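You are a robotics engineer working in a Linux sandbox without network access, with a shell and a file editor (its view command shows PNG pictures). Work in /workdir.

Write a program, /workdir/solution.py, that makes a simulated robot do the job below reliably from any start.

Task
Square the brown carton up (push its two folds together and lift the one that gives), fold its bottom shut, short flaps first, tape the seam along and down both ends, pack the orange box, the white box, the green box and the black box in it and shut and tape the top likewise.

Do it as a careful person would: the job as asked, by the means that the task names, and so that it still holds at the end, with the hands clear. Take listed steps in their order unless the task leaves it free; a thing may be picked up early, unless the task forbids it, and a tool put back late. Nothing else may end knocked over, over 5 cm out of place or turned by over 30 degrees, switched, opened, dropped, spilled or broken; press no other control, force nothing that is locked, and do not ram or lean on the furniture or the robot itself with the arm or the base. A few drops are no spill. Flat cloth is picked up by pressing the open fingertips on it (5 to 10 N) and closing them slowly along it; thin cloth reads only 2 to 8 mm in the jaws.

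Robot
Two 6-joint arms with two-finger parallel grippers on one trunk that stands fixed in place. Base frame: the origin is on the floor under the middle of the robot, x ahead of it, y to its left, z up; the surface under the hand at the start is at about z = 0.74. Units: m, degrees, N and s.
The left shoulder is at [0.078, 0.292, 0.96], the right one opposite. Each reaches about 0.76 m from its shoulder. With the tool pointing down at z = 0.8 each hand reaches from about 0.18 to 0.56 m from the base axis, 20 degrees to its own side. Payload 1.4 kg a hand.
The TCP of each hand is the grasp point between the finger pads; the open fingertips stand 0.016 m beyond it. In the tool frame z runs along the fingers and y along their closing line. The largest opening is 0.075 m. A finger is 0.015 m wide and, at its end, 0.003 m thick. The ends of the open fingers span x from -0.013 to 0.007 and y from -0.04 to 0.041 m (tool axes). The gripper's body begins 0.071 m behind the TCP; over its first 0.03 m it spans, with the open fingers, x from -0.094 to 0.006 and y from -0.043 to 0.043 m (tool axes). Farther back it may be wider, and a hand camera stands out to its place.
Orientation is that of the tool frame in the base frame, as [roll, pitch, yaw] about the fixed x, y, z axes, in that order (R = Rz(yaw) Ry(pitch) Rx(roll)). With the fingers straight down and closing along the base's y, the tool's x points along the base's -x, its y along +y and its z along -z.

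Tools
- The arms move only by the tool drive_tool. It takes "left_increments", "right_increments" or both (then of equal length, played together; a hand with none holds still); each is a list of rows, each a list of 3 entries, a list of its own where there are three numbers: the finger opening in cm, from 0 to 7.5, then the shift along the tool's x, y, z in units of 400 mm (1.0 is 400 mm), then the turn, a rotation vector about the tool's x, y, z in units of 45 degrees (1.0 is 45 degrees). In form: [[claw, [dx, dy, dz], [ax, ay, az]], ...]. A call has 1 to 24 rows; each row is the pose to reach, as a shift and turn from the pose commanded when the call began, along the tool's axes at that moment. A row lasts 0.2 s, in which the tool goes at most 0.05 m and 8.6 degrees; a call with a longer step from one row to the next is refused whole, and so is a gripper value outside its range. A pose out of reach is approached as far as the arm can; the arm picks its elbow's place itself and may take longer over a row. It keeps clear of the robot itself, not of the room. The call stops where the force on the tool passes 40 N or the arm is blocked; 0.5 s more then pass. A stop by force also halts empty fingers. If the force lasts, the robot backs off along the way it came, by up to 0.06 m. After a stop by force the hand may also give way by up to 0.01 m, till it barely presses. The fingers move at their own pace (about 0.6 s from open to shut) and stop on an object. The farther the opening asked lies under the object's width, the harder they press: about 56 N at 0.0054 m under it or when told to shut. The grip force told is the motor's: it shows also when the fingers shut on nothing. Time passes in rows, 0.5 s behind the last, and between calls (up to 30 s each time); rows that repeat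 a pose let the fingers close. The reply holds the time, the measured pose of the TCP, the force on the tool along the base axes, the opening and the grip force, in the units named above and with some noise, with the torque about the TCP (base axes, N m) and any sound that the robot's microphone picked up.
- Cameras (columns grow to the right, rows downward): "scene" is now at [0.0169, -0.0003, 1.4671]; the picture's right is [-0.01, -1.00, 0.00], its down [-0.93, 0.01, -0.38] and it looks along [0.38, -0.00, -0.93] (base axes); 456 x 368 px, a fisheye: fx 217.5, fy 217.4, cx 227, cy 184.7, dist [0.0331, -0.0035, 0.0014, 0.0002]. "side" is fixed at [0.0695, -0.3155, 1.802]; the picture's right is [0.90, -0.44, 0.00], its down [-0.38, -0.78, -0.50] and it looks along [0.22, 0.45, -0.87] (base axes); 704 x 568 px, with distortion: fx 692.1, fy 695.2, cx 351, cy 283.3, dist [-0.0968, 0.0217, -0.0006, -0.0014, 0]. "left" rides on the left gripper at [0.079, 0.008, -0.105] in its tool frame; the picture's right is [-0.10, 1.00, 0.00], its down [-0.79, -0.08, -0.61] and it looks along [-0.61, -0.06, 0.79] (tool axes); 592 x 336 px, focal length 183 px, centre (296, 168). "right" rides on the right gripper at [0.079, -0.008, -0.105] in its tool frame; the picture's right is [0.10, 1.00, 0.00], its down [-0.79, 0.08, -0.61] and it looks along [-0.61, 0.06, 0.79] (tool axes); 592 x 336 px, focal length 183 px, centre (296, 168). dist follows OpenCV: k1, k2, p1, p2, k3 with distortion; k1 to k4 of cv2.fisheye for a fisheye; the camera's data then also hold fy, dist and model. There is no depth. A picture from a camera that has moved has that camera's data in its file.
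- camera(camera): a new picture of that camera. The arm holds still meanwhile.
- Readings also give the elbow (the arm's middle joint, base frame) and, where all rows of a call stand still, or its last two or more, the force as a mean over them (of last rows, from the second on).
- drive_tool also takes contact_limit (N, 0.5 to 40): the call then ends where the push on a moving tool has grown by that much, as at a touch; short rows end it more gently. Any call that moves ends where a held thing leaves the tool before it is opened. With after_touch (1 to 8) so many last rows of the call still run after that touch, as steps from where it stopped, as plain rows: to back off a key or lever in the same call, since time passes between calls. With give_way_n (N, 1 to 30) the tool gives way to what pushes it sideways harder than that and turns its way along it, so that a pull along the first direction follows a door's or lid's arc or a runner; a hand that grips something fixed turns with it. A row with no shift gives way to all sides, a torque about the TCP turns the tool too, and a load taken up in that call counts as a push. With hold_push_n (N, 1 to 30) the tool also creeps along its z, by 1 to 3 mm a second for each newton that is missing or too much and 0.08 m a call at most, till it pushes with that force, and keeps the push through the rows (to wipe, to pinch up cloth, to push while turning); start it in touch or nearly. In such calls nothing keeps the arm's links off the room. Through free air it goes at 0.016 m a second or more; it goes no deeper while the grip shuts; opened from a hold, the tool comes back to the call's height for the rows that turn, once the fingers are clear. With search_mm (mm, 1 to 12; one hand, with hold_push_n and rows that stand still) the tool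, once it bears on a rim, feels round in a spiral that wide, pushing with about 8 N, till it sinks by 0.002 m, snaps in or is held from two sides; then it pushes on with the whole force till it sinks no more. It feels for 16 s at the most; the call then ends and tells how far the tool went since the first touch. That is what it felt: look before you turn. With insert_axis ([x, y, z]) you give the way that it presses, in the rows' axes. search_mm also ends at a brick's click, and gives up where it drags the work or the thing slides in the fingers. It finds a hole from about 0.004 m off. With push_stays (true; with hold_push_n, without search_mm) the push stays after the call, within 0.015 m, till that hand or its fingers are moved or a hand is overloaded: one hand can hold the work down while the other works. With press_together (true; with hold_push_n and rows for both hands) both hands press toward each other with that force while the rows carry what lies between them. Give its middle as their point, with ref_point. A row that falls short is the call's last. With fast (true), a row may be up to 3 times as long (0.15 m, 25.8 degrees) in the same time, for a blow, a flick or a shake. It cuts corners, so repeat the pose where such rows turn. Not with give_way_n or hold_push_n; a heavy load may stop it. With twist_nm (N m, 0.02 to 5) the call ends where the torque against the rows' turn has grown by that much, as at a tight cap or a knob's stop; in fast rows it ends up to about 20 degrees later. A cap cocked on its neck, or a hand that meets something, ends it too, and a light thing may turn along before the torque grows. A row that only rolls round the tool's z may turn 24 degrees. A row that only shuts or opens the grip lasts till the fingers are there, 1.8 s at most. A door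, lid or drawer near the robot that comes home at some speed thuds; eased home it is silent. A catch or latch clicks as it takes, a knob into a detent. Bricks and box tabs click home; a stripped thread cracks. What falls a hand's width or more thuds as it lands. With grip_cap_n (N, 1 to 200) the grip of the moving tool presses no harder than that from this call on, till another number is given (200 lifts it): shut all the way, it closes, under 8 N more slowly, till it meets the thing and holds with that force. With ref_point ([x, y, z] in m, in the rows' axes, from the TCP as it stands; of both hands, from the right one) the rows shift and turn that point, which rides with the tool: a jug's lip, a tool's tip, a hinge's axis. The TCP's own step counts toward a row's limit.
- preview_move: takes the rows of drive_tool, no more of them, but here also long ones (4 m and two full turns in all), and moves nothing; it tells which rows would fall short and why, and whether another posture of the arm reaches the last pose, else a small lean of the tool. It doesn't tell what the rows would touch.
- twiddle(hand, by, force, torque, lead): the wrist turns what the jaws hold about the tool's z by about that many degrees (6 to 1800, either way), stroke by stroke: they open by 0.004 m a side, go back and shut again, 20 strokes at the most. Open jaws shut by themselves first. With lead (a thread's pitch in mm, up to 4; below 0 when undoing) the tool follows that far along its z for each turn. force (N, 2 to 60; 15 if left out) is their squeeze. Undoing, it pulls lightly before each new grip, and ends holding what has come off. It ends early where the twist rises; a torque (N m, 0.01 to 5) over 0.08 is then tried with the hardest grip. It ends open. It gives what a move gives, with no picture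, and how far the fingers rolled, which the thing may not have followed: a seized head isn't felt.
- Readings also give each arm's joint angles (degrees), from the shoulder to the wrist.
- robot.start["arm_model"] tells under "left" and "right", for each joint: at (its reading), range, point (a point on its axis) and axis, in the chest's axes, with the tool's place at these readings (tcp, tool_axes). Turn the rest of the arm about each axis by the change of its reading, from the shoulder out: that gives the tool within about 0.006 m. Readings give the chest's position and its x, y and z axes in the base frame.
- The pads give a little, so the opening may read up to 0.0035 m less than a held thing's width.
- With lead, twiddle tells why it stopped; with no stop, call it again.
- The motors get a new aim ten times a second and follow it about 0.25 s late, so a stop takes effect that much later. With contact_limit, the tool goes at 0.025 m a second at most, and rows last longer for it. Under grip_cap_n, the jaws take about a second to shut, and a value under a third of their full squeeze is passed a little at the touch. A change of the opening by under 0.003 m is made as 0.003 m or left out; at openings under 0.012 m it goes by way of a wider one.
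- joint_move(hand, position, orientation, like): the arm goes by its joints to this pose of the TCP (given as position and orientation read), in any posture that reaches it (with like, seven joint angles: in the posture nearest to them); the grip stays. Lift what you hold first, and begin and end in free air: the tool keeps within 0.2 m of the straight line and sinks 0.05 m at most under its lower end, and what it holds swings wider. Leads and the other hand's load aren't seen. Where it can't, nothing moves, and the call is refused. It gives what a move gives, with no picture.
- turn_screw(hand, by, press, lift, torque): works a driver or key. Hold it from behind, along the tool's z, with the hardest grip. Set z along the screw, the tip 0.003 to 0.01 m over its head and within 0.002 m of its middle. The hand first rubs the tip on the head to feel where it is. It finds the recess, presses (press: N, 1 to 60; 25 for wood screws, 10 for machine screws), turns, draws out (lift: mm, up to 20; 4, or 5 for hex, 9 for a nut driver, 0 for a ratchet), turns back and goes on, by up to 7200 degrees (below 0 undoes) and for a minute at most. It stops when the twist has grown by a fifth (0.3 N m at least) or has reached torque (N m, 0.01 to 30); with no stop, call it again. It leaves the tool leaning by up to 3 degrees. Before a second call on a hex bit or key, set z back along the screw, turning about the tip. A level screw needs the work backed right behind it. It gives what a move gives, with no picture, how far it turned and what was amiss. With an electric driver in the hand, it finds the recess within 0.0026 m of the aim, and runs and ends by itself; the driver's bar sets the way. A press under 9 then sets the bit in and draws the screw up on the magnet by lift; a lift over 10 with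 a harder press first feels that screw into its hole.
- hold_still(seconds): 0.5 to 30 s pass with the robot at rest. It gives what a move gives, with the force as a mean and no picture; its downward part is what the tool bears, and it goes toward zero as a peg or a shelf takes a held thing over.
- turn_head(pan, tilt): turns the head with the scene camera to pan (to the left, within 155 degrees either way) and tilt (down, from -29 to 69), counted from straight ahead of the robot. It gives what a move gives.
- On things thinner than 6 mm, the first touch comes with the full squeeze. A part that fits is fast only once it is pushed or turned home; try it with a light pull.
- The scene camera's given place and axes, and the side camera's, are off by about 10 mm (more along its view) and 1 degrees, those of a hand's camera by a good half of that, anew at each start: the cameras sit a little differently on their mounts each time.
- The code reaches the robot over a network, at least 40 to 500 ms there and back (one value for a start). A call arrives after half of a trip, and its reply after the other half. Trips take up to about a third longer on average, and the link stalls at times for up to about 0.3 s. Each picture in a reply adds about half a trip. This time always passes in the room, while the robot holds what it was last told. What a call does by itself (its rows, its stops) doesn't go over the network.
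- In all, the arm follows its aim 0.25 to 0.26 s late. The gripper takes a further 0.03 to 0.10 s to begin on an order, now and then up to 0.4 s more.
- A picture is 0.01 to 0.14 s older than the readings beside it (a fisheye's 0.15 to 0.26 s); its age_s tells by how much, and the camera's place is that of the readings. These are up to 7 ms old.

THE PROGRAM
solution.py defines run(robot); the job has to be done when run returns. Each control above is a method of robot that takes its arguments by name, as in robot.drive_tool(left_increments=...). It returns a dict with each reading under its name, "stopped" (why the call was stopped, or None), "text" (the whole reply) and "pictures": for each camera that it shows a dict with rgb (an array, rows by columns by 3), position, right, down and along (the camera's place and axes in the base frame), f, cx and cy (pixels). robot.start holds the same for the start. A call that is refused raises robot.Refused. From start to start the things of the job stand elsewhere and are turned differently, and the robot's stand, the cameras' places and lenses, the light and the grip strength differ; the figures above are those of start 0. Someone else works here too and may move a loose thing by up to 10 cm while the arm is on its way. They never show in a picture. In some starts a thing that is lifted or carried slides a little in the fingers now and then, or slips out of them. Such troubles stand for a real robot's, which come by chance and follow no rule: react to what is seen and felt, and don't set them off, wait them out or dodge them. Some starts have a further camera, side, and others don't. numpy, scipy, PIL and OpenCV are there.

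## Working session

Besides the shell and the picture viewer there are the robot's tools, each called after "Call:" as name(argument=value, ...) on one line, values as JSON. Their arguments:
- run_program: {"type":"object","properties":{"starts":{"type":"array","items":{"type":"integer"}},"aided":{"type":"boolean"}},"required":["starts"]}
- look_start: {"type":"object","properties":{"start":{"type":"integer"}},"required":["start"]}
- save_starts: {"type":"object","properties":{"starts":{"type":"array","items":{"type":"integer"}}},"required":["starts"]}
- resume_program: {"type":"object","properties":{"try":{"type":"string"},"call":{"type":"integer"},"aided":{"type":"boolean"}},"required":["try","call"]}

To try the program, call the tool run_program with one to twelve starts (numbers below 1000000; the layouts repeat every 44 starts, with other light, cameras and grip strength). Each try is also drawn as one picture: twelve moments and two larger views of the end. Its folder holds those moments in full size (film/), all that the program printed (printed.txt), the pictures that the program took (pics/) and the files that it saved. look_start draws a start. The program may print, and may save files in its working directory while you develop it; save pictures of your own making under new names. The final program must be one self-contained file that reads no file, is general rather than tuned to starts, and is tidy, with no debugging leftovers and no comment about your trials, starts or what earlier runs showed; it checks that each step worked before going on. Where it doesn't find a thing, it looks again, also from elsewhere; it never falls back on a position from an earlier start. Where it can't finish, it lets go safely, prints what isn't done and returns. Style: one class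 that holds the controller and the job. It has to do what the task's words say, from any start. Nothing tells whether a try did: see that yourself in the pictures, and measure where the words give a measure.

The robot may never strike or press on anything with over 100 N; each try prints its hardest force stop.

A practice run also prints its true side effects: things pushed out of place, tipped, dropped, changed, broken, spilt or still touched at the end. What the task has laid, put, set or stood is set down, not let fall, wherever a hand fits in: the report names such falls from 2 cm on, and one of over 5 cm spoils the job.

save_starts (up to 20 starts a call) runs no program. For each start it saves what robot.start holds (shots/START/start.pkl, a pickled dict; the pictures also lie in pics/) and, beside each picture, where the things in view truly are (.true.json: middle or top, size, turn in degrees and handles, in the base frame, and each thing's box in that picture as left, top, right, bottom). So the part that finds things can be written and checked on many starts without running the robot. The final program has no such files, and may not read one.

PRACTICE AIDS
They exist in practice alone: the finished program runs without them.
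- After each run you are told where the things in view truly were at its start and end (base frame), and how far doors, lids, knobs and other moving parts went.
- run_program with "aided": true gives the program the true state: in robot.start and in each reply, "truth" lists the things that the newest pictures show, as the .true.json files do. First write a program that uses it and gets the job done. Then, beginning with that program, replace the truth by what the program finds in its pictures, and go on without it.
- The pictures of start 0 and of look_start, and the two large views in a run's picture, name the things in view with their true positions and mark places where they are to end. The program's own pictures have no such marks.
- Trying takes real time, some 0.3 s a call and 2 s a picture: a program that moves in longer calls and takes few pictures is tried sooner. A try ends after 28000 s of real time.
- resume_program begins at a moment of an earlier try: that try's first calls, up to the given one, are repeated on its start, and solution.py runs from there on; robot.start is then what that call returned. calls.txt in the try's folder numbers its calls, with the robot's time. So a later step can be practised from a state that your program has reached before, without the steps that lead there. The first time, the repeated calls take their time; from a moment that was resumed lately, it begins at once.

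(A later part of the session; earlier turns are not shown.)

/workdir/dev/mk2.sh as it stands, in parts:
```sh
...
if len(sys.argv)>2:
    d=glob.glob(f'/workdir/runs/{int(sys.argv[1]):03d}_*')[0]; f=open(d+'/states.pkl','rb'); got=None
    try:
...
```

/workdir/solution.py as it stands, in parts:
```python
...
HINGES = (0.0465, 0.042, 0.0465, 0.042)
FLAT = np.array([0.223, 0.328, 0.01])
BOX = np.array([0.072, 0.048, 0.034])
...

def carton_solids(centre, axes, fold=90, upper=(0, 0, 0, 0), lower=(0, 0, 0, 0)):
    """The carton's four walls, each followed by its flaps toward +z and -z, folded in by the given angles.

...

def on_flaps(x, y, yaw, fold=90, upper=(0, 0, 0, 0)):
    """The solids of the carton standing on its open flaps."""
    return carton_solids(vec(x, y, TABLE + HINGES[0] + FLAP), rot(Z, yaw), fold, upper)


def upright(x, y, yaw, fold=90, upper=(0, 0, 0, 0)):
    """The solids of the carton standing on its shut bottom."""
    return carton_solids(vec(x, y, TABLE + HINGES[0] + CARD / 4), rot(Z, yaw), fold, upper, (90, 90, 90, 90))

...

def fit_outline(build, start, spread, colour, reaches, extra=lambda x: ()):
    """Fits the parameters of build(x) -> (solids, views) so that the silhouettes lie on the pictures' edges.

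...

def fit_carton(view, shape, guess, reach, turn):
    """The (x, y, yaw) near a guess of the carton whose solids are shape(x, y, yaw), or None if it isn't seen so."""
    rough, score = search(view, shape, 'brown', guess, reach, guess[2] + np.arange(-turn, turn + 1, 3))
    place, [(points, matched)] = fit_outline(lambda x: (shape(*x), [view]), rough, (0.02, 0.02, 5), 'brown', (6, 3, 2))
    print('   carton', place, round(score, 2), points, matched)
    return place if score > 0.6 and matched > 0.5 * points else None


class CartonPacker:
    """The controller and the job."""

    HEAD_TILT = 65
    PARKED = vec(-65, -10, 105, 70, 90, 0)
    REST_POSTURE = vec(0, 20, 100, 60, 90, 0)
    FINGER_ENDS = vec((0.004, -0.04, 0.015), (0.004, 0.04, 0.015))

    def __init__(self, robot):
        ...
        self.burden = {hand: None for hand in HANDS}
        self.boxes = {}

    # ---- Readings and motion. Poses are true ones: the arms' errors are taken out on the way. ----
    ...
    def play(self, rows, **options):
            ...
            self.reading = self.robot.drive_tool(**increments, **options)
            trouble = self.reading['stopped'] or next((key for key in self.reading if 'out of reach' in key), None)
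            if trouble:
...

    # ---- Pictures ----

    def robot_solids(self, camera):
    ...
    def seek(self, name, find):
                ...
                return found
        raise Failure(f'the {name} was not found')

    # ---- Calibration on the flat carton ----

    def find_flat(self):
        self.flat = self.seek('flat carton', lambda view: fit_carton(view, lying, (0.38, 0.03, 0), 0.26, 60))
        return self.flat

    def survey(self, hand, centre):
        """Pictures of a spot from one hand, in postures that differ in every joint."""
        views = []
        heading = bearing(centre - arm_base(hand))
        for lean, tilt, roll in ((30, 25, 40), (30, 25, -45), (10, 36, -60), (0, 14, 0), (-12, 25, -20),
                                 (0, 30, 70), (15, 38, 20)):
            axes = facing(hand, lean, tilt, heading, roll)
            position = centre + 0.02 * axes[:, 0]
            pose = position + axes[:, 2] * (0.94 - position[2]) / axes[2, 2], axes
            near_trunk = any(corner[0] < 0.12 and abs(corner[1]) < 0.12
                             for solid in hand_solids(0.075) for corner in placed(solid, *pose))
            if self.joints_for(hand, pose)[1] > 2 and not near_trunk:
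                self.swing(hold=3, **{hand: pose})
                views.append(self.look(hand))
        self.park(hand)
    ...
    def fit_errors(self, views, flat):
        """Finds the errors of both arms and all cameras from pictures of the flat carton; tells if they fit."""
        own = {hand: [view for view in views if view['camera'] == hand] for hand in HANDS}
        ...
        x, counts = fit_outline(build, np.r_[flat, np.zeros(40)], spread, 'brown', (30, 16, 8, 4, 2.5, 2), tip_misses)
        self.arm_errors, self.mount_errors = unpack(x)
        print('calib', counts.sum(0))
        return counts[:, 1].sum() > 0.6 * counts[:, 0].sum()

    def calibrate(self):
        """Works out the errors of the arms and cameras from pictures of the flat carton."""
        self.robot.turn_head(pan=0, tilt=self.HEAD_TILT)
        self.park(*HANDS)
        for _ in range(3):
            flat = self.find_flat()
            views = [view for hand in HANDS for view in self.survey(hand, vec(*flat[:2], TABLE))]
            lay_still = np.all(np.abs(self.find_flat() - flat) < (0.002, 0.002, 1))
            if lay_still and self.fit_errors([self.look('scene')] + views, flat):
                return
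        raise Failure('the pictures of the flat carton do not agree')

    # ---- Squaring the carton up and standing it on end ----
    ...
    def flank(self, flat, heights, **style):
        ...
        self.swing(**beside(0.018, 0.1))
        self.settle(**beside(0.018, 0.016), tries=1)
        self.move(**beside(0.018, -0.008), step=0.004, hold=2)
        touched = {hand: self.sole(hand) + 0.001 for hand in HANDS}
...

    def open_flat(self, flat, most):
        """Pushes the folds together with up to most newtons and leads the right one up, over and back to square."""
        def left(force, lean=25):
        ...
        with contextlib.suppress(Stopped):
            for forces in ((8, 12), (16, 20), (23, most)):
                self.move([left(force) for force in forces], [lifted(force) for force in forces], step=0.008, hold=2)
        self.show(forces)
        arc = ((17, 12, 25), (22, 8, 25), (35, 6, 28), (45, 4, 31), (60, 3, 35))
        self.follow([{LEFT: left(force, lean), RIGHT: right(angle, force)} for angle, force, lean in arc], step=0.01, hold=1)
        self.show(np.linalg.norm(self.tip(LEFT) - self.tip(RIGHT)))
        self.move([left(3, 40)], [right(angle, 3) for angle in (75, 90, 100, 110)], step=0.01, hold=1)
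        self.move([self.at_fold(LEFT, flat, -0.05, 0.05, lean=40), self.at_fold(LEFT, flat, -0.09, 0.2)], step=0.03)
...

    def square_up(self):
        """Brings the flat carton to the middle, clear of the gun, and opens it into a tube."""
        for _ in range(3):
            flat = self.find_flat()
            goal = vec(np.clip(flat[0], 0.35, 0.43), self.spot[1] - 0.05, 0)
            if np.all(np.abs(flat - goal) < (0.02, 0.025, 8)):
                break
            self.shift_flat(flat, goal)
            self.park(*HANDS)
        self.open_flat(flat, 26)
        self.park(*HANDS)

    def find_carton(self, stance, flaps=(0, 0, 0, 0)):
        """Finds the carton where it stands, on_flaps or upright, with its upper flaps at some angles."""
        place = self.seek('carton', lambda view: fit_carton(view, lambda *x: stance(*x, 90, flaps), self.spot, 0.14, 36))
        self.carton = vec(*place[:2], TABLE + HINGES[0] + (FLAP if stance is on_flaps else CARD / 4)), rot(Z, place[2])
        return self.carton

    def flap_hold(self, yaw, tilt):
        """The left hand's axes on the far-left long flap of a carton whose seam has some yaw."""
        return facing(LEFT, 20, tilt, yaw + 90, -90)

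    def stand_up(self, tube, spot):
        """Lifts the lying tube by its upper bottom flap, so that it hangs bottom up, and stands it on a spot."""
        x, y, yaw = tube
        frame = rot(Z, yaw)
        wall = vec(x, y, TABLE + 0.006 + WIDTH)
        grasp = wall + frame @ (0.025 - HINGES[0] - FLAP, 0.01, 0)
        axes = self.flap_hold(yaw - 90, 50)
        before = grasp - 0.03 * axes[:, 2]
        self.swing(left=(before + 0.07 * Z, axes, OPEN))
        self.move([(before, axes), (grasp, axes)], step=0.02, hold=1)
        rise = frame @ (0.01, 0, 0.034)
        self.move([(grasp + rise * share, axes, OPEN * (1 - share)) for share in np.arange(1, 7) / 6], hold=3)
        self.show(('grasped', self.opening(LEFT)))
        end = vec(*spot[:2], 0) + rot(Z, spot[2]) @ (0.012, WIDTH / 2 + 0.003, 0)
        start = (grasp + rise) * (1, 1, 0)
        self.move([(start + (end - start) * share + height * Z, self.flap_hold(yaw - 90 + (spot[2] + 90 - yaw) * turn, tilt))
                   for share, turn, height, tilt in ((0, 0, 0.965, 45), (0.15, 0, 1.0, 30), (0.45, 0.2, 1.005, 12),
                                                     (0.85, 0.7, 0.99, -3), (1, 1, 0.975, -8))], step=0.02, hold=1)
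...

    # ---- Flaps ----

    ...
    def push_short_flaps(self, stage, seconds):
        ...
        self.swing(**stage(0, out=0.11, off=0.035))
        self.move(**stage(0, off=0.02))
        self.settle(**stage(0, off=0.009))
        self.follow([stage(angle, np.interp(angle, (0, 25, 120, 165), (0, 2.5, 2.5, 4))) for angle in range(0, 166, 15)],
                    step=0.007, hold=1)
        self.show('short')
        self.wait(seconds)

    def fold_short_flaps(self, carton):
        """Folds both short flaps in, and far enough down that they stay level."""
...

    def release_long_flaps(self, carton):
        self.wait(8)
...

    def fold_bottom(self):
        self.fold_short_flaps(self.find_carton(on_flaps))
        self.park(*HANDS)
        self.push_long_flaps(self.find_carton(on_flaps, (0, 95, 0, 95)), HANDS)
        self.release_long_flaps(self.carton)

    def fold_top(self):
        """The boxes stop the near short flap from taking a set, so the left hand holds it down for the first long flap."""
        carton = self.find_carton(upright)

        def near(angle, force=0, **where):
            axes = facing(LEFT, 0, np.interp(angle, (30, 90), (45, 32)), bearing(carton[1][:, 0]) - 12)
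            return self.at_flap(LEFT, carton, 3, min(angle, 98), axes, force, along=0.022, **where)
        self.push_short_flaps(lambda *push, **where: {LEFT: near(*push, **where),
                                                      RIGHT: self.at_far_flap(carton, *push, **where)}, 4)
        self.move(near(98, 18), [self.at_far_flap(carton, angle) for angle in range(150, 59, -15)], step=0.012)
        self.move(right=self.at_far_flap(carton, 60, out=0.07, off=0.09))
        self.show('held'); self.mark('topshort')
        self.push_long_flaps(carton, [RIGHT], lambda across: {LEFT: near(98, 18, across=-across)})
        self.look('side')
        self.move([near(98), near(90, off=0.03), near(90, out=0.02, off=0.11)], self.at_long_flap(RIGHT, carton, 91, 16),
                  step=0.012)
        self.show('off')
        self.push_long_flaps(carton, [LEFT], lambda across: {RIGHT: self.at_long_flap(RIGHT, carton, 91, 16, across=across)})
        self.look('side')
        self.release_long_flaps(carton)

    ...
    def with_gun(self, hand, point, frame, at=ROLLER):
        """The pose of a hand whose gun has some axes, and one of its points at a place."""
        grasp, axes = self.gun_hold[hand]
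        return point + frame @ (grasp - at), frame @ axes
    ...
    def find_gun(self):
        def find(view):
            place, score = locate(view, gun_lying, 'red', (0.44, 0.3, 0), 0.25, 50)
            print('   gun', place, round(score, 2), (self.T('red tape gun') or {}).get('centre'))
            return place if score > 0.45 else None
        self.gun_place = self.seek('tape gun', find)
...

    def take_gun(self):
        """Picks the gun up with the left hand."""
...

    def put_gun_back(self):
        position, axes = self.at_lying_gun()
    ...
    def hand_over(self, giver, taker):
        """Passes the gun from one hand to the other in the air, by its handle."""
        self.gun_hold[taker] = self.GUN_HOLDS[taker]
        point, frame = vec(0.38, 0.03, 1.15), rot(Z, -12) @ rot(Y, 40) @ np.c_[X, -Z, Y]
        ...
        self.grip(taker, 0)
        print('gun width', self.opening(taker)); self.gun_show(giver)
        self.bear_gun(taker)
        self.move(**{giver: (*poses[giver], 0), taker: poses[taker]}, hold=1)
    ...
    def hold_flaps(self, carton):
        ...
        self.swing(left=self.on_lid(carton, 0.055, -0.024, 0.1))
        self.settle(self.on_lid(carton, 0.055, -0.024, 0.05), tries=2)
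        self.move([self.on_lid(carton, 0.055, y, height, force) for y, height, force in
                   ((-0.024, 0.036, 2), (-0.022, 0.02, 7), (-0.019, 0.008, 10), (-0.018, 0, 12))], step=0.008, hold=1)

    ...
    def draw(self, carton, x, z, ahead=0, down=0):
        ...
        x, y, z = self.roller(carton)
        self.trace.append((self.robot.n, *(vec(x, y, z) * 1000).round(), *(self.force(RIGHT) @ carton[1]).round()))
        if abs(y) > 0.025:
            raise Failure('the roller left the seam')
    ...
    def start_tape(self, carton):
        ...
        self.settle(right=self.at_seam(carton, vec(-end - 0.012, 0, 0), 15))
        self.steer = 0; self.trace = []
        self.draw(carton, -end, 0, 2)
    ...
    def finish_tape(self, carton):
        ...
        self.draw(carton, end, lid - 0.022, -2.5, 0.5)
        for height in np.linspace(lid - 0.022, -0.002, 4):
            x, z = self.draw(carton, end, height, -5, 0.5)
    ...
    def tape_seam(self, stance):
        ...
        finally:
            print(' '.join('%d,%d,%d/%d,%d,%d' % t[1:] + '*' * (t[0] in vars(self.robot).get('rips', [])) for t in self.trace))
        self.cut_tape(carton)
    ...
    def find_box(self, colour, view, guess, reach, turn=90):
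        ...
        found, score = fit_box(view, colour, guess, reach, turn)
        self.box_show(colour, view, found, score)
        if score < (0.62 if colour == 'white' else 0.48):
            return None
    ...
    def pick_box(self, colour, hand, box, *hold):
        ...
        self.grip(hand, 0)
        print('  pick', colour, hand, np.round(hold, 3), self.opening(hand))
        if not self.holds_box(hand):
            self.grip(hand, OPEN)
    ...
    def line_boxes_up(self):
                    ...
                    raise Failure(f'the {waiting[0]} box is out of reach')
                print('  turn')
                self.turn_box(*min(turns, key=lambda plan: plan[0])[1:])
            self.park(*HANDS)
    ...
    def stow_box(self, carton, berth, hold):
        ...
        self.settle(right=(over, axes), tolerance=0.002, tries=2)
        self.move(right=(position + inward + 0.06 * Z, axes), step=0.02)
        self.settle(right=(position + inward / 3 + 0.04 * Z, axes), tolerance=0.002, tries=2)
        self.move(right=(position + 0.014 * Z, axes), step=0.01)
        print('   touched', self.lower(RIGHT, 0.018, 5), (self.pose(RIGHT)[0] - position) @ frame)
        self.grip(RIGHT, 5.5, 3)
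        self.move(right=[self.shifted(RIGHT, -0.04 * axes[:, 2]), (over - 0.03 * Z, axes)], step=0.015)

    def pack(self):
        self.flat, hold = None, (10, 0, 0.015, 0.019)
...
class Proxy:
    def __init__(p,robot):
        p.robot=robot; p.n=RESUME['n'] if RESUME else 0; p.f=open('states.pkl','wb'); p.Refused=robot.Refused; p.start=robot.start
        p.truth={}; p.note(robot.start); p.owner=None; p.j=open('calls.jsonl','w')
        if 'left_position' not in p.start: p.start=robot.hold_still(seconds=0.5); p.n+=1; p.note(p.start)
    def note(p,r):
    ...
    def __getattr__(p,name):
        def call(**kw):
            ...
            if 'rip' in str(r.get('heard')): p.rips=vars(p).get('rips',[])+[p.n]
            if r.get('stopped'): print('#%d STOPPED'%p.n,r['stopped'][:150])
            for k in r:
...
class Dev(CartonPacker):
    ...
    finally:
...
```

```bash
cd /workdir && cp -r src /tmp/src_ctx8 && python3 - <<'E'
import re
def sub(p,old,new,count=1):
    s=open(p).read(); assert old in s,(p,old[:60]); open(p,'w').write(s.replace(old,new,count))
def between(p,a,b,new):
    s=open(p).read(); i=s.index(a); j=s.index(b,i) if b else len(s); open(p,'w').write(s[:i]+new+s[j:])
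G,B,C,D,T,F=[f'src/{n}.py' for n in 'a_geo b_core c_calib d_makeup e_tape f_boxes'.split()]
# ---------------- geometry
sub(G,"FLAT = np.array([0.223","""ALL_UP, SHORT_IN, CREASED, SHUT = (0, 0, 0, 0), (0, 95, 0, 95), (52, 95, 52, 95), (90, 95, 90, 95)
FLAT = np.array([0.223""")
sub(G,"def carton_solids(centre, axes, fold=90, upper=(0, 0, 0, 0), lower=(0, 0, 0, 0)):","def carton_solids(centre, axes, fold=90, upper=ALL_UP, lower=ALL_UP):")
sub(G,"def on_flaps(x, y, yaw, fold=90, upper=(0, 0, 0, 0)):","def on_flaps(x, y, yaw, upper=ALL_UP):")
sub(G,"HINGES[0] + FLAP), rot(Z, yaw), fold, upper)","HINGES[0] + FLAP), rot(Z, yaw), 90, upper)")
sub(G,"def upright(x, y, yaw, fold=90, upper=(0, 0, 0, 0)):","def upright(x, y, yaw, upper=ALL_UP):")
sub(G,"rot(Z, yaw), fold, upper, (90, 90, 90, 90))","rot(Z, yaw), 90, upper, SHUT)")
between(G,"def fit_carton(",None,'''def fit_carton(view, shape, guess, reach, turn):
    """The (x, y, yaw) near a guess of the carton whose solids are shape(x, y, yaw), and a score up to 1."""
    rough, cover = search(view, shape, 'brown', guess, reach, guess[2] + np.arange(-turn, turn + 1, 3))
    place, [(points, matched)] = fit_outline(lambda x: (shape(*x), [view]), rough, (0.02, 0.02, 5), 'brown', (6, 3, 2))
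    return place, matched / max(points, 20) * (cover > 0.5)


def tape_cover(view, carton, spots):
    """The share of some (x, z) in the seam's plane at which the carton is more orange than to either side."""
    points = np.array([[(x, y, z) for y in (-0.044, -0.01, 0.01, 0.044)] for x, z in spots])
    rgb = sample(cv2.blur(view['rgb'], (3, 3)), project(view, placed(points, *carton)))
    tint = np.log((rgb[..., 0] + 3) / (rgb[..., 2] + 3))
    return np.mean(tint[:, 1:3].min(1) > np.maximum(tint[:, ::3].max(1), 0.3) + 0.13)


''')
# ---------------- core
sub(B,"        self.boxes = {}\n","""        self.heard = ''
        self.boxes, self.row, self.fixtures = {}, [], []
        self.flat = self.spot = self.solids = self.floor = None
        self.gun_place, self.steer = None, 0
""")
sub(B,"            trouble = self.reading['stopped']","            self.heard += str(self.reading.get('heard', ''))\n            trouble = self.reading['stopped']")
sub(B,"    # ---- Pictures ----\n",'''    def back_off(self, *hands):
        """Draws hands out of whatever they are at, and up."""
        for hand in hands:
            position, axes = self.pose(hand)
            position = position - 0.02 * axes[:, 2]
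            with contextlib.suppress(Stopped):
                self.move(**{hand: [(position, axes), (position + max(1 - position[2], 0.03) * Z, axes)]}, step=0.02)

    # ---- Pictures ----
''')
sub(B,"        raise Failure(f'the {name} was not found')\n",'''        raise Failure(f'the {name} was not found')

    def seek_carton(self, name, shapes, guess, reach, turn):
        """Finds the carton in one of some shapes; tells its (x, y, yaw) and the number of the shape that fits best."""
        def find(view):
            fits = [(*fit_carton(view, shape, guess, reach, turn), i) for i, shape in enumerate(shapes)]
            place, score, best = max(fits, key=lambda fit: fit[1])
            return (place, best) if score > 0.55 else None
        place, best = self.seek(name, find)
        self.solids = shapes[best](*place)
        return place, best

    def confirm_carton(self):
        """Looks, with the hands about to touch it, whether the carton is still where it was found."""
        view, centre = self.look('scene'), np.concatenate(self.solids).mean(0)

        def moved(x):
            return [placed(solid - centre, centre + (*x[:2], 0), rot(Z, x[2])) for solid in self.solids], [view]
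        shift, [(points, matched)] = fit_outline(moved, np.zeros(3), (0.01, 0.01, 4), 'brown', (8, 4, 2))
        if matched < 0.4 * points or np.any(np.abs(shift) > (0.007, 0.007, 5)):
            raise Failure('the carton is not where it was')
''')
# ---------------- calibration
sub(C,"self.flat = self.seek('flat carton', lambda view: fit_carton(view, lying, (0.38, 0.03, 0), 0.26, 60))","self.flat = self.seek_carton('flat carton', [lying], (0.38, 0.03, 0), 0.26, 60)[0]")
sub(C,"        print('calib', counts.sum(0))\n","")
between(C,"        for _ in range(3):\n            flat = self.find_flat()",None,'''        flat = self.find_flat()
        views = [view for hand in HANDS for view in self.survey(hand, vec(*flat[:2], TABLE))]
        if np.any(np.abs(self.find_flat() - flat) > (0.002, 0.002, 1)):
            raise Failure('the flat carton was moved')
        self.fit_errors([self.look('scene')] + views, flat)

''')
sub(C,"from pictures of the flat carton; tells if they fit.","from pictures of the flat carton.")
sub(C,'''        self.arm_errors, self.mount_errors = unpack(x)
        return counts[:, 1].sum() > 0.6 * counts[:, 0].sum()
''','''        if counts[:, 1].sum() < 0.6 * counts[:, 0].sum():
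            raise Failure('the pictures of the flat carton do not agree')
        self.arm_errors, self.mount_errors = unpack(x)
''')
# ---------------- make-up
sub(D,"        self.settle(**beside(0.018, 0.016), tries=1)\n","        self.move(**beside(0.018, 0.04), hold=1)\n        self.confirm_carton()\n        self.settle(**beside(0.018, 0.016), tries=1)\n")
sub(D,'''    def open_flat(self, flat, most):
        """Pushes the folds together with up to most newtons and leads''','''    def open_flat(self, flat):
        """Pushes the folds together and leads''')
sub(D,"(23, most))","(23, 27))"); sub(D,"        self.show(forces)\n","")
sub(D,"        self.show(np.linalg.norm(self.tip(LEFT) - self.tip(RIGHT)))\n",'''        if np.linalg.norm(self.tip(LEFT) - self.tip(RIGHT)) > 0.305:
            self.move(left(4), [right(angle, 4) for angle in (40, 20, 3)], step=0.01)
            raise Failure('the carton did not open')
''')
between(D,"    def square_up(self):","    def flap_hold(",'''    def square_up(self):
        """Brings the flat carton to the middle, clear of the gun, and opens it into a tube."""
        for _ in range(3):
            flat = self.find_flat()
            goal = vec(np.clip(flat[0], 0.35, 0.43), self.spot[1] - 0.05, 0)
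            if np.all(np.abs(flat - goal) < (0.02, 0.025, 8)):
                self.open_flat(flat)
                self.park(*HANDS)
                self.find_tube()
                self.flat = None
                return
            self.shift_flat(flat, goal)
            self.park(*HANDS)
        raise Failure('the flat carton could not be brought to the middle')

    def find_tube(self):
        return self.seek_carton('opened carton', [functools.partial(lying, fold=90)], (*self.spot[:2], 0), 0.14, 36)[0]

    def find_carton(self, stance, *states):
        """The (centre, axes) of the carton standing on_flaps or upright, with its upper flaps in one of some states."""
        shapes = [functools.partial(stance, upper=flaps) for flaps in states]
        x, y, yaw = self.seek_carton('standing carton', shapes, self.spot, 0.14, 36)[0]
        return vec(x, y, TABLE + HINGES[0] + (FLAP if stance is on_flaps else CARD / 4)), rot(Z, yaw)

    def place_carton(self, stance, *states):
        """The same, after bringing the carton to its spot if it stands too far off that."""
        for _ in range(3):
            carton = self.find_carton(stance, *states)
            if np.all(np.abs(vec(*carton[0][:2], bearing(carton[1][:, 0])) - self.spot) < (0.03, 0.025, 8)):
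                return carton
            height = carton[0][2] - TABLE + 0.025
            start = self.pinch(carton, 0, height)
            self.follow([self.at_walls(place, 0, height + rise, force=5) for place, rise in
                         ((start, 0.012), *((place, 0.012) for place in np.linspace(start, self.spot, 5)[1:]), (self.spot, -0.002))],
                        step=0.008, hold=1)
            self.unpinch(0, height)
        raise Failure('the carton could not be brought to its spot')

''')
between(D,"    def stand_up(self","    # ---- Flaps ----",'''    def stand_up(self):
        """Lifts the lying tube by its upper bottom flap, so that it hangs bottom up, and stands it on its spot."""
        (x, y, yaw), spot = self.find_tube(), self.spot
        frame = rot(Z, yaw)
        grasp = vec(x, y, TABLE + 0.006 + WIDTH) + frame @ (0.025 - HINGES[0] - FLAP, 0.01, 0)
        axes = self.flap_hold(yaw - 90, 50)
        before = grasp - 0.03 * axes[:, 2]
        self.swing(left=(before + 0.07 * Z, axes, OPEN))
        self.move((before, axes), step=0.02, hold=1)
        self.confirm_carton()
        self.move((grasp, axes), step=0.02, hold=1)
        rise = frame @ (0.01, 0, 0.034)
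        self.move([(grasp + rise * share, axes, OPEN * (1 - share)) for share in np.arange(1, 7) / 6], hold=3)
        if self.opening(LEFT) < 0.002:
            raise Failure('the flap was missed')
        end = vec(*spot[:2], 0) + rot(Z, spot[2]) @ (0.012, WIDTH / 2 + 0.003, 0)
        start = (grasp + rise) * (1, 1, 0)
        self.move([(start + (end - start) * share + height * Z, self.flap_hold(yaw - 90 + (spot[2] + 90 - yaw) * turn, tilt))
                   for share, turn, height, tilt in ((0, 0, 0.965, 45), (0.15, 0, 1.0, 30), (0.45, 0.2, 1.005, 12),
                                                     (0.85, 0.7, 0.99, -3), (1, 1, 0.975, -8))], step=0.02, hold=1)
        self.move((end + 0.955 * Z, self.flap_hold(spot[2], -7)), step=0.006)
        self.lower(LEFT, 0.021)
        self.grip(LEFT, 4)
        self.move(self.shifted(LEFT, -0.07 * self.aim[LEFT][1][:, 2]))
        self.park(LEFT)
        self.find_carton(on_flaps, ALL_UP)

    def at_walls(self, place, x, z, gap=0, force=0):
        """The aims for both hands' shut fingers on the long walls of a carton at some (x, y, yaw)."""
        frame = rot(Z, place[2])
        return {hand: self.poke(hand, vec(*place[:2], TABLE) + frame @ (x, side * (WIDTH / 2 + 0.008 + gap), z),
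                                facing(hand, 42, 15, place[2] + 20 * side), frame @ (0, -side * force, 0.06 * force))
                for hand, side in SIDE.items()}

    def pinch(self, carton, x, z):
        """Takes the standing carton between the fingertips, some way along it and over the table; tells its place."""
        place = vec(*carton[0][:2], bearing(carton[1][:, 0]))
        self.swing(**self.at_walls(place, x, 0.2, 0.04))
        self.move(**self.at_walls(place, x, z, 0.025), hold=1)
        self.confirm_carton()
        self.settle(**self.at_walls(place, x, z, 0.008))
        self.follow([self.at_walls(place, x, z, force=force) for force in (1, 5)], step=0.004, hold=1)
        return place

    def unpinch(self, x, z):
        self.follow([self.at_walls(self.spot, x, z + rise, gap, force) for rise, gap, force in
                     ((-0.003, 0, 1), (0, 0.012, 0), (0.02, 0.04, 0))], step=0.008)
        self.follow([self.at_walls(self.spot, x, 0.22, 0.05)])
        self.park(*HANDS)

    def turn_over(self):
        """Pinches the long walls off centre, lifts till the carton swings round, and rolls it onto its bottom."""
        back, above, half = 0.045, 0.078, LENGTH / 2 + CARD
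        radius = np.hypot(half + back, above)
        start = self.pinch(self.find_carton(on_flaps, SHUT), -back, 2 * HINGES[0] + CARD / 2 + FLAP - above)
        for x, z in ((-back + 0.01, 0.12), (-back + 0.02, 0.15), (-back + 0.02, radius + 0.015)):
            self.follow([self.at_walls(start, x, z, force=5)], step=0.01, hold=1)
        self.follow([self.at_walls(self.spot, -half - 0.015, radius + 0.015, force=5)], step=0.015, hold=2)
        for part in np.split(np.linspace(-5, 90 - bearing((half + back, above)), 9), 3):
            self.follow([self.at_walls(self.spot, radius * np.sin(angle) - half, radius * np.cos(angle) - 0.005, force=5)
                         for angle in np.radians(part)], step=0.008, hold=1)
        self.unpinch(back, above)
        self.find_carton(upright, ALL_UP)

''')
sub(D,"        self.move(**stage(0, off=0.02))\n","        self.move(**stage(0, off=0.02), hold=1)\n        self.confirm_carton()\n")
sub(D,"        self.show('short')\n","")
between(D,"    def fold_short_flaps(","    def release_long_flaps(",'''    def fold_short_flaps(self):
        """Folds both short bottom flaps in, and far enough down that they stay level."""
        carton = self.place_carton(on_flaps, ALL_UP, SHORT_IN)

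        def stage(angle, force=0, **where):
            axes = facing(LEFT, np.interp(angle, (100, 135, 165), (28, 15, 0)), 15, bearing(carton[1][:, 1]), -35)
            return {LEFT: self.at_flap(LEFT, carton, 3, angle, axes, force, along=-0.008, **where),
                    RIGHT: self.at_far_flap(carton, angle, force, **where)}
        self.push_short_flaps(stage, 3)
        self.follow([stage(angle) for angle in range(150, 59, -15)], step=0.012)
        self.move(**stage(60, out=0.07, off=0.09))
        self.park(*HANDS)

    def push_long_flaps(self, carton, hands, steadying=None):
        """Folds the long flaps of some hands flat; steadying(across) aims a hand that takes up their sideways push."""
        def stage(angle, force=0, **where):
            return {hand: self.at_long_flap(hand, carton, angle, force, **where) for hand in hands}
        self.swing(**stage(0, out=0.13, off=0.05))
        self.move(**stage(0, off=0.03), hold=1)
        if not steadying:
            self.confirm_carton()
        self.settle(**stage(0, off=0.012))
        for group in (((0, 0), (5, 2), (12, 4), (20, 6)), ((30, 6), (45, 5)), ((60, 5), (75, 5), (92, 6))):
            self.follow([stage(angle, force) | (steadying(force * np.cos(np.radians(angle))) if steadying else {})
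                         for angle, force in group], step=0.006, hold=1)
            if any(np.linalg.norm(self.pose(hand)[0] - pose[0]) > 0.017 for hand, pose in stage(group[-1][0]).items()):
                raise Failure('a long flap did not fold')

''')
between(D,"    def fold_bottom(self):",None,'''    def fold_bottom(self):
        self.fold_short_flaps()
        carton = self.place_carton(on_flaps, SHORT_IN)
        self.push_long_flaps(carton, HANDS)
        self.release_long_flaps(carton)

    def fold_top(self):
        """The boxes stop the near short flap from taking a set, so the left hand holds it down for the first long flap."""
        carton = self.place_carton(upright, ALL_UP, (0, 95, 0, 60))

        def near(angle, force=0, **where):
            axes = facing(LEFT, 0, np.interp(angle, (30, 90), (45, 32)), bearing(carton[1][:, 0]) - 12)
            return self.at_flap(LEFT, carton, 3, min(angle, 98), axes, force, along=0.022, **where)

        def first(across=0):
            return self.at_long_flap(RIGHT, carton, 91, 12, across=across)
        self.push_short_flaps(lambda *push, **where: {LEFT: near(*push, **where),
                                                      RIGHT: self.at_far_flap(carton, *push, **where)}, 4)
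        self.move(near(98, 13), [self.at_far_flap(carton, angle) for angle in range(150, 59, -15)], step=0.012)
        self.move(right=self.at_far_flap(carton, 60, out=0.07, off=0.09))
        self.push_long_flaps(carton, [RIGHT], lambda across: {LEFT: near(98, 13, across=-across)})
        self.move([near(98), near(90, off=0.03), near(90, out=0.02, off=0.11)], first(), step=0.012)
        self.push_long_flaps(carton, [LEFT], lambda across: {RIGHT: first(across)})
        self.release_long_flaps(carton)

''')
# ---------------- tape
s=open(T).read(); s=s.replace("self.gun_hold[","self.GUN_HOLDS["); open(T,'w').write(s)
sub(T,"            print('   gun', place, round(score, 2), (self.T('red tape gun') or {}).get('centre'))\n","")
between(T,"    def take_gun(self):","    def put_gun_back(",'''    def holds_gun(self, hand):
        return self.claw[hand] == 0 and abs(self.opening(hand) - 0.022) < 0.005

    def take_gun(self):
        """Picks the gun up with the left hand, after a last look at it from close by."""
        self.find_gun()
        position, axes = self.at_lying_gun()
        self.swing(left=(position + 0.15 * Z + 0.02 * axes[:, 0] * (-1, -1, 0), axes, 6), hold=2)
        view = self.look(LEFT)
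        self.gun_place, [(points, matched)] = fit_outline(lambda x: (gun_lying(*x), [view]), self.gun_place,
                                                          (0.01, 0.01, 4), 'red', (14, 6, 3))
        if matched < 0.6 * points:
            raise Failure('the tape gun is not where it was')
        position, axes = self.at_lying_gun()
        self.move((position - 0.05 * axes[:, 2], axes))
        self.settle((position, axes))
        self.grip(LEFT, 0)
        if not self.holds_gun(LEFT):
            raise Failure('the tape gun was missed')
        self.bear_gun(LEFT)
        self.move([(position + height * Z, axes) for height in (0.01, 0.05, 0.2)], step=0.025)

''')
sub(T,"        self.GUN_HOLDS[taker] = self.GUN_HOLDS[taker]\n","")
sub(T,"        print('gun width', self.opening(taker)); self.gun_show(giver)\n","        if not self.holds_gun(taker):\n            raise Failure('the tape gun could not be handed over')\n")
sub(T,"        self.trace.append((self.robot.n, *(vec(x, y, z) * 1000).round(), *(self.force(RIGHT) @ carton[1]).round()))\n","")
sub(T,"self.steer = 0; self.trace = []","self.steer = 0")
sub(T,"        self.settle(self.on_lid(carton, 0.055, -0.024, 0.05), tries=2)\n","        self.settle(self.on_lid(carton, 0.055, -0.024, 0.05), tries=2)\n        self.confirm_carton()\n")
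between(T,"        for height in np.linspace(lid - 0.022, -0.002, 4):",None,'''        for height in np.linspace(lid - 0.022, 0.008, 4):
            self.heard = ''
            self.draw(carton, end, height, -5, 0.5)

    def cut_tape(self, carton):
        """Rocks the gun back till its blade parts the tape, and takes both hands away."""
        lean = 42
        while 'snap' not in self.heard and lean > 26:
            lean -= 4
            self.move(right=self.at_seam(carton, vec(ROLLER_WAY[0], self.steer, 0.008), lean, -4 * X), hold=1)
        self.move(right=[self.at_seam(carton, vec(x, 0, z), lean) for x, z, lean in (
            (0.135, 0.008, lean), (0.15, 0.03, 24), (0.16, 0.06, 15), (0.16, 0.09, 10), (0.14, 0.13, 10))], step=0.015)
        self.move(self.shifted(LEFT, 0.08 * Z))

    def stand_aside(self):
        """Takes the left hand, and the right one with the gun, out of the head's view of the carton."""
        self.swing(self.true_pose(LEFT, self.PARKED), self.true_pose(RIGHT, self.GUN_ASIDE), hold=2)

    def return_gun(self):
        if self.holds_gun(RIGHT):
            self.stand_aside()
            self.hand_over(RIGHT, LEFT)
            self.park(RIGHT)
        self.put_gun_back()
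        self.park(LEFT)

    def inspect_tape(self, stance):
        """Looks at the lid and at both ends for the tape."""
        centre, frame = carton = self.find_carton(stance, SHUT)
        yaw, end, top = bearing(frame[:, 0]), LENGTH / 2 + CARD, HINGES[0] + CARD / 2
        covers = [tape_cover(self.look('scene'), carton, [(x, top) for x in np.linspace(-0.085, 0.085, 18)])]
        poses = {LEFT: (centre + frame @ (-0.088, 0.086, 0.076), facing(LEFT, 30, 33, yaw, 34), OPEN),
                 RIGHT: (centre + frame @ (0.18, -0.09, 0.062), facing(RIGHT, 33, -10, yaw, -140), OPEN)}
        raised = {hand: (position + 0.05 * Z, *rest) for hand, (position, *rest) in poses.items()}
        self.swing(**raised)
        self.move(**poses, hold=2)
        for hand in HANDS:
            covers.append(tape_cover(self.look(hand), carton, [(-SIDE[hand] * end, z) for z in np.linspace(0.036, 0.014, 8)]))
        self.move(**raised)
        self.park(*HANDS)
        if min(covers) < 0.85:
            raise Failure('the tape does not cover the seam and both ends')

    def tape_seam(self, stance):
        """Tapes the seam on top of the carton, along and down both ends."""
        self.place_carton(stance, CREASED, SHUT)
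        self.take_gun()
        self.hand_over(LEFT, RIGHT)
        self.stand_aside()
        self.hold_flaps(self.find_carton(stance, CREASED, SHUT))
        carton = self.find_carton(stance, SHUT)
        self.swing(right=self.at_seam(carton, vec(-0.13, -0.1, 0.13), 15), hold=2)
        self.start_tape(carton)
        self.brace(carton)
        self.finish_tape(carton)
        self.cut_tape(carton)
        self.return_gun()
        self.inspect_tape(stance)

''')
# ---------------- boxes
sub(F,"        self.box_show(colour, view, found, score)\n",""); sub(F,"        print('  pick', colour, hand, np.round(hold, 3), self.opening(hand))\n",""); sub(F,"                print('  turn')\n","")
sub(F,"        self.move(right=(position + inward + 0.06 * Z, axes), step=0.02)\n","        self.confirm_carton()\n        self.move(right=(position + inward + 0.06 * Z, axes), step=0.02)\n")
sub(F,"        print('   touched', self.lower(RIGHT, 0.018, 5), (self.pose(RIGHT)[0] - position) @ frame)\n","""        self.lower(RIGHT, 0.021, 5)
        if not self.holds_box(RIGHT) or self.pose(RIGHT)[0][2] > position[2] + 0.014:
            raise Failure('a box did not go into its place')
""")
between(F,"    def pack(self):",None,'''    def pack_box(self, colour, berth):
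        carton, hold = self.place_carton(upright, ALL_UP), (10, 0, 0.015, 0.019)
        self.find_boxes([colour])
        x, y, yaw, base = self.boxes[colour]
        if not self.pick_box(colour, RIGHT, vec(x, y, wrap(yaw, 180), base), *hold):
            raise Failure(f'the {colour} box was missed')
        self.stow_box(carton, berth, hold)
        del self.boxes[colour]
        self.park(RIGHT)

''')
open('src/g_job.py','w').write('''    # ---- The job ----

    def let_go(self):
        """Sets down what the hands hold and takes them clear."""
        carrier = next((hand for hand in HANDS if self.burden[hand] and self.holds_gun(hand)), None)
        self.bear_gun(carrier)
        for hand in HANDS:
            if hand != carrier and self.claw[hand] == 0 and self.opening(hand) > 0.002:
                with contextlib.suppress(Stopped):
                    if carrier is None:
                        self.lower(hand, 0.25, 5, 0.005)
                self.grip(hand, self.opening(hand) * 100 + 1.2)
        self.back_off(*HANDS)
        if carrier:
            self.return_gun()
        self.park(*HANDS)

    def attempt(self, step):
        """Carries out a step, again from its beginning if it fails; tells the last failure, or None."""
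        for _ in range(3):
            try:
                return step()
            except (Failure, self.robot.Refused) as error:
                failure = error
                with contextlib.suppress(Failure, self.robot.Refused):
                    self.let_go()
        return failure

    def steps(self):
        return [('calibrating the arms', self.calibrate),
                ('finding the things', self.take_stock),
                ('clearing the boxes off the mat', self.line_boxes_up),
                ('squaring the carton up', self.square_up),
                ('standing it on end', self.stand_up),
                ('folding the bottom shut', self.fold_bottom),
                ('taping the bottom', functools.partial(self.tape_seam, on_flaps)),
                ('turning the carton over', self.turn_over),
                *((f'packing the {colour} box', functools.partial(self.pack_box, colour, berth))
                  for colour, berth in zip(BOXES, self.BERTHS)),
                ('folding the top shut', self.fold_top),
                ('taping the top', functools.partial(self.tape_seam, upright))]

    def run(self):
        steps = self.steps()
        for i, (_, step) in enumerate(steps):
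            if failure := self.attempt(step):
                print(f'Stopped, as {failure}. Not done: ' + ', '.join(name for name, _ in steps[i:]) + '.')
                return
        print('The carton is packed, and shut and taped at both ends.')

''')
E
cat > dev/wrap.py <<'E'
# ---- dev wrapper ----
import builtins,pickle,base64,json,time,traceback
np.set_printoptions(precision=4,suppress=True,linewidth=220)
_LOG=open('log.txt','w')
def print(*a): builtins.print(*a,file=_LOG,flush=True)
RESUME=pickle.loads(base64.b64decode(RESUME_B64)) if RESUME_B64 else None
V=vec; _S=[]
def _logged(name,fmt):
    f=globals()[name]
    def g(*a,**k):
        r=f(*a,**k); t=fmt(r,*a,**k)
        if t: print('  ',t)
        return r
    globals()[name]=g
_logged('fit_carton',lambda r,v,sh,*a:'carton %s %.2f %s'%(r[0].round(3),r[1],getattr(sh,'keywords','')))
_logged('tape_cover',lambda r,*a:'cover %.2f'%r)
_logged('fit_box',lambda r,v,c,*a:_S[0].box_show(c,v,*r))
_logged('fit_outline',lambda r,b,x0,sp,c,*a:'calib %s'%r[1].sum(0) if len(x0)>9 else 'confirm %s %s'%((r[0]*(1000,1000,1)).round(),r[1][0]) if b.__name__=='moved' else 'gunfit %s %s'%(r[0].round(3),r[1][0]) if c=='red' else '')
class Proxy:
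    def __init__(p,robot):
        p.robot=robot; p.n=RESUME['n'] if RESUME else 0; p.f=open('states.pkl','wb'); p.Refused=robot.Refused; p.start=robot.start
        p.truth={}; p.note(robot.start); p.owner=None; p.j=open('calls.jsonl','w')
        if 'left_position' not in p.start: p.start=robot.hold_still(seconds=0.5); p.n+=1; p.note(p.start)
    def note(p,r):
        if r.get('truth'): p.truth={t['name']:t for t in r['truth']}
    def dump(p,step=None):
        pickle.dump({'n':p.n,'step':step,'vars':{k:v for k,v in vars(p.owner).items() if k not in('robot','reading','views')}},p.f); p.f.flush()
    def __getattr__(p,name):
        def call(**kw):
            p.n+=1
            r=getattr(p.robot,name)(**kw); p.note(r)
            p.j.write(json.dumps({'n':p.n,'name':name,'r':{k:v for k,v in r.items() if k not in('pictures','text')}},default=str)+'\n'); p.j.flush()
            if r.get('stopped'): print('#%d STOPPED'%p.n,r['stopped'][:110])
            for k in r:
                if 'out of reach' in k or (k=='heard' and set(r[k].split(', '))-{'rip','snap'}): print('#%d'%p.n,k[:25],str(r[k])[:150])
            return r
        return call
class Dev(CartonPacker):
    def __init__(s,robot):
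        super().__init__(Proxy(robot)); s.robot.owner=s; s.views=[]; s.trace=[]; s.done=0; _S.append(s)
        if RESUME: vars(s).update(RESUME['vars'])
    def T(s,name): return s.robot.truth.get(name)
    def mark(s,name):
        s.robot.dump(name); print('== MARK',name,'call',s.robot.n,'t=%.0f'%s.reading['clock'])
    def steps(s):
        def wrap_(i,name,f):
            def g():
                try: f()
                except Exception as e:
                    s.flush(); print('#%d FAILED'%s.robot.n,name,'|',str(e)[:90],'|','<'.join(x.name for x in traceback.extract_tb(e.__traceback__)[:0:-1])); s.show(); s.robot.dump('fail'); raise
                s.done=i+1; s.mark(name)
            return g
        names='calibrated stock lined squared stood bottom tape1 over orange white green black top tape2'.split()
        all_=[(n,wrap_(i,n,f)) for i,(n,(_,f)) in enumerate(zip(names,super().steps()))]
        return all_[s.done:names.index(globals().get('LAST','tape2'))+1]
    def play(s,rows,**kw):
        for h in rows:
            bad=min(min(*(q-RANGES[:,0]),*(RANGES[:,1]-q)) for q,c in rows[h])
            if bad<-1: print('!! joint limit',h,round(bad,1),[q.round() for q,c in rows[h] if min(*(q-RANGES[:,0]),*(RANGES[:,1]-q))==bad][0],'<'.join(x.name for x in traceback.extract_stack()[-2:-5:-1]))
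        try: super().play(rows,**kw)
        finally: s.robot.dump()
    def look(s,c):
        if c=='side':
            try: s.robot.camera(camera=c); s.robot.dump()
            except s.robot.Refused: pass
            return
        v=super().look(c); s.robot.dump()
        s.views.append(dict(v,rgb=v['rgb'].astype(np.uint8),n=s.robot.n,truth=dict(s.robot.truth),why=[x.name for x in traceback.extract_stack()[-8:-1]])); return v
    def draw(s,carton,*a,**k):
        try: return super().draw(carton,*a,**k)
        finally: h=str(s.reading.get('heard')); s.trace.append('%d,%d,%d/%d,%d'%(*(s.roller(carton)*1000).round(),*(s.force(RIGHT)@carton[1]).round()[::2])+'*'*('rip' in h)+'!'*('snap' in h))
    def flush(s):
        if s.trace: print('   tape',' '.join(s.trace)); s.trace=[]
    def cut_tape(s,c): s.flush(); s.mark('down'); n=s.robot.n; super().cut_tape(c); print('   cut',s.robot.n-n-2,s.heard)
    def start_tape(s,c): s.gun_show(RIGHT); s.mark('held'); super().start_tape(c)
    def hand_over(s,g,t): s.gun_show(g); super().hand_over(g,t)
    def pick_box(s,c,h,box,*hold): r=super().pick_box(c,h,box,*hold); print('   pick',c,h,np.round(hold,3),s.opening(h),r); return r
    def turn_box(s,*a): print('   turn'); super().turn_box(*a)
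    def stow_box(s,carton,*a):
        super().stow_box(carton,*a); c,F=carton
        if s.robot.truth: s.look(RIGHT); print('   in carton',*[(n,(((V(*t['centre'])-c*(1,1,0))@F-(0,0,0.757))*1000).round().astype(int).tolist(),round(wrap(t['yaw']-bearing(F[:,1]),180)),t['tilt']) for n in BOXES if (t:=s.T(n+' box')) and t['centre'][1]>-0.2])
    def push_long_flaps(s,*a): super().push_long_flaps(*a); s.show('long',())
    def push_short_flaps(s,*a): super().push_short_flaps(*a); s.show('short',())
    def gun_show(s,h):
        g=s.T('red tape gun'); p,G=s.gun_pose(h)
        if g: print('   gun',h,((V(*g['centre'])-p)@G*1000).round(),((V(*g['handles'][0])-p)@G*1000+(93,17,0)).round() if 'handles' in g else '')
    def box_show(s,c,v,p,sc):
        t=s.T(c+' box')
        if t:
            e=V(*(p[:2]-t['centre'][:2])*1000,wrap(p[2]-t['yaw'],180))
            if np.abs(e).max()>9 or sc<0.55: return 'see %s %s %s %.2f %s'%(c,v['camera'],e.round(),sc,'tilt %s'%t['tilt'] if t['tilt'] else '')
        elif sc<0.55: return 'see %s %s %s %.2f'%(c,v['camera'],p.round(3),sc)
    def show(s,t='',hands=HANDS):
        c=s.T('brown carton') or {}
        if c or hands: print('#%d'%s.robot.n,t,*[f"{h[0]}{s.tip(h).round(3)} F{s.force(h).round()}" for h in hands],' '.join(sorted(f"{x['name'][13:].replace(' flap','').replace(' bottom','B').replace(' top','T')}={x['now']:.0f}" for x in s.robot.truth.values() if 'now' in x and abs(x['now'])>2 and 'left wall' not in x['name'] and 'back wall' not in x['name'])),c.get('centre',''),c.get('yaw',''),c.get('tilt',''))
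def main(b): b.run()
def run(robot):
    b=Dev(robot)
    try: main(b)
    except BaseException: print(traceback.format_exc()[-900:])
    finally:
        b.robot.dump('end'); pickle.dump(b.views,open('views.pkl','wb'))
E
cat > dev/brief.sh <<'E'
#!/bin/bash
# brief.sh run-prefix : only the unusual lines of the logs
for d in /workdir/runs/$1*; do echo "--- $(basename $d) $(tail -1 $d/calls.txt)"; grep -a -v '^   carton .* \(0\.[7-9]\|1\.0\)[0-9]* *\({.*\)\?$\|MARK\|^   pick.*True\|^   confirm\|^   gunfit\|^   tape\|^   cover 1.00\|^   in carton\|^#[0-9]* \(long\|short\)' $d/log.txt | cut -c1-${2:-230}; done
E
chmod +x dev/brief.sh; dev/mk2.sh < /dev/null && python3 -m pyflakes solution.py 2>/dev/null | head; grep -n "self.show\|self.mark\|print(" src/*.py
```

```text
src/g_job.py:47:                print(f'Stopped, as {failure}. Not done: ' + ', '.join(name for name, _ in steps[i:]) + '.')
src/g_job.py:49:        print('The carton is packed, and shut and taped at both ends.')
```

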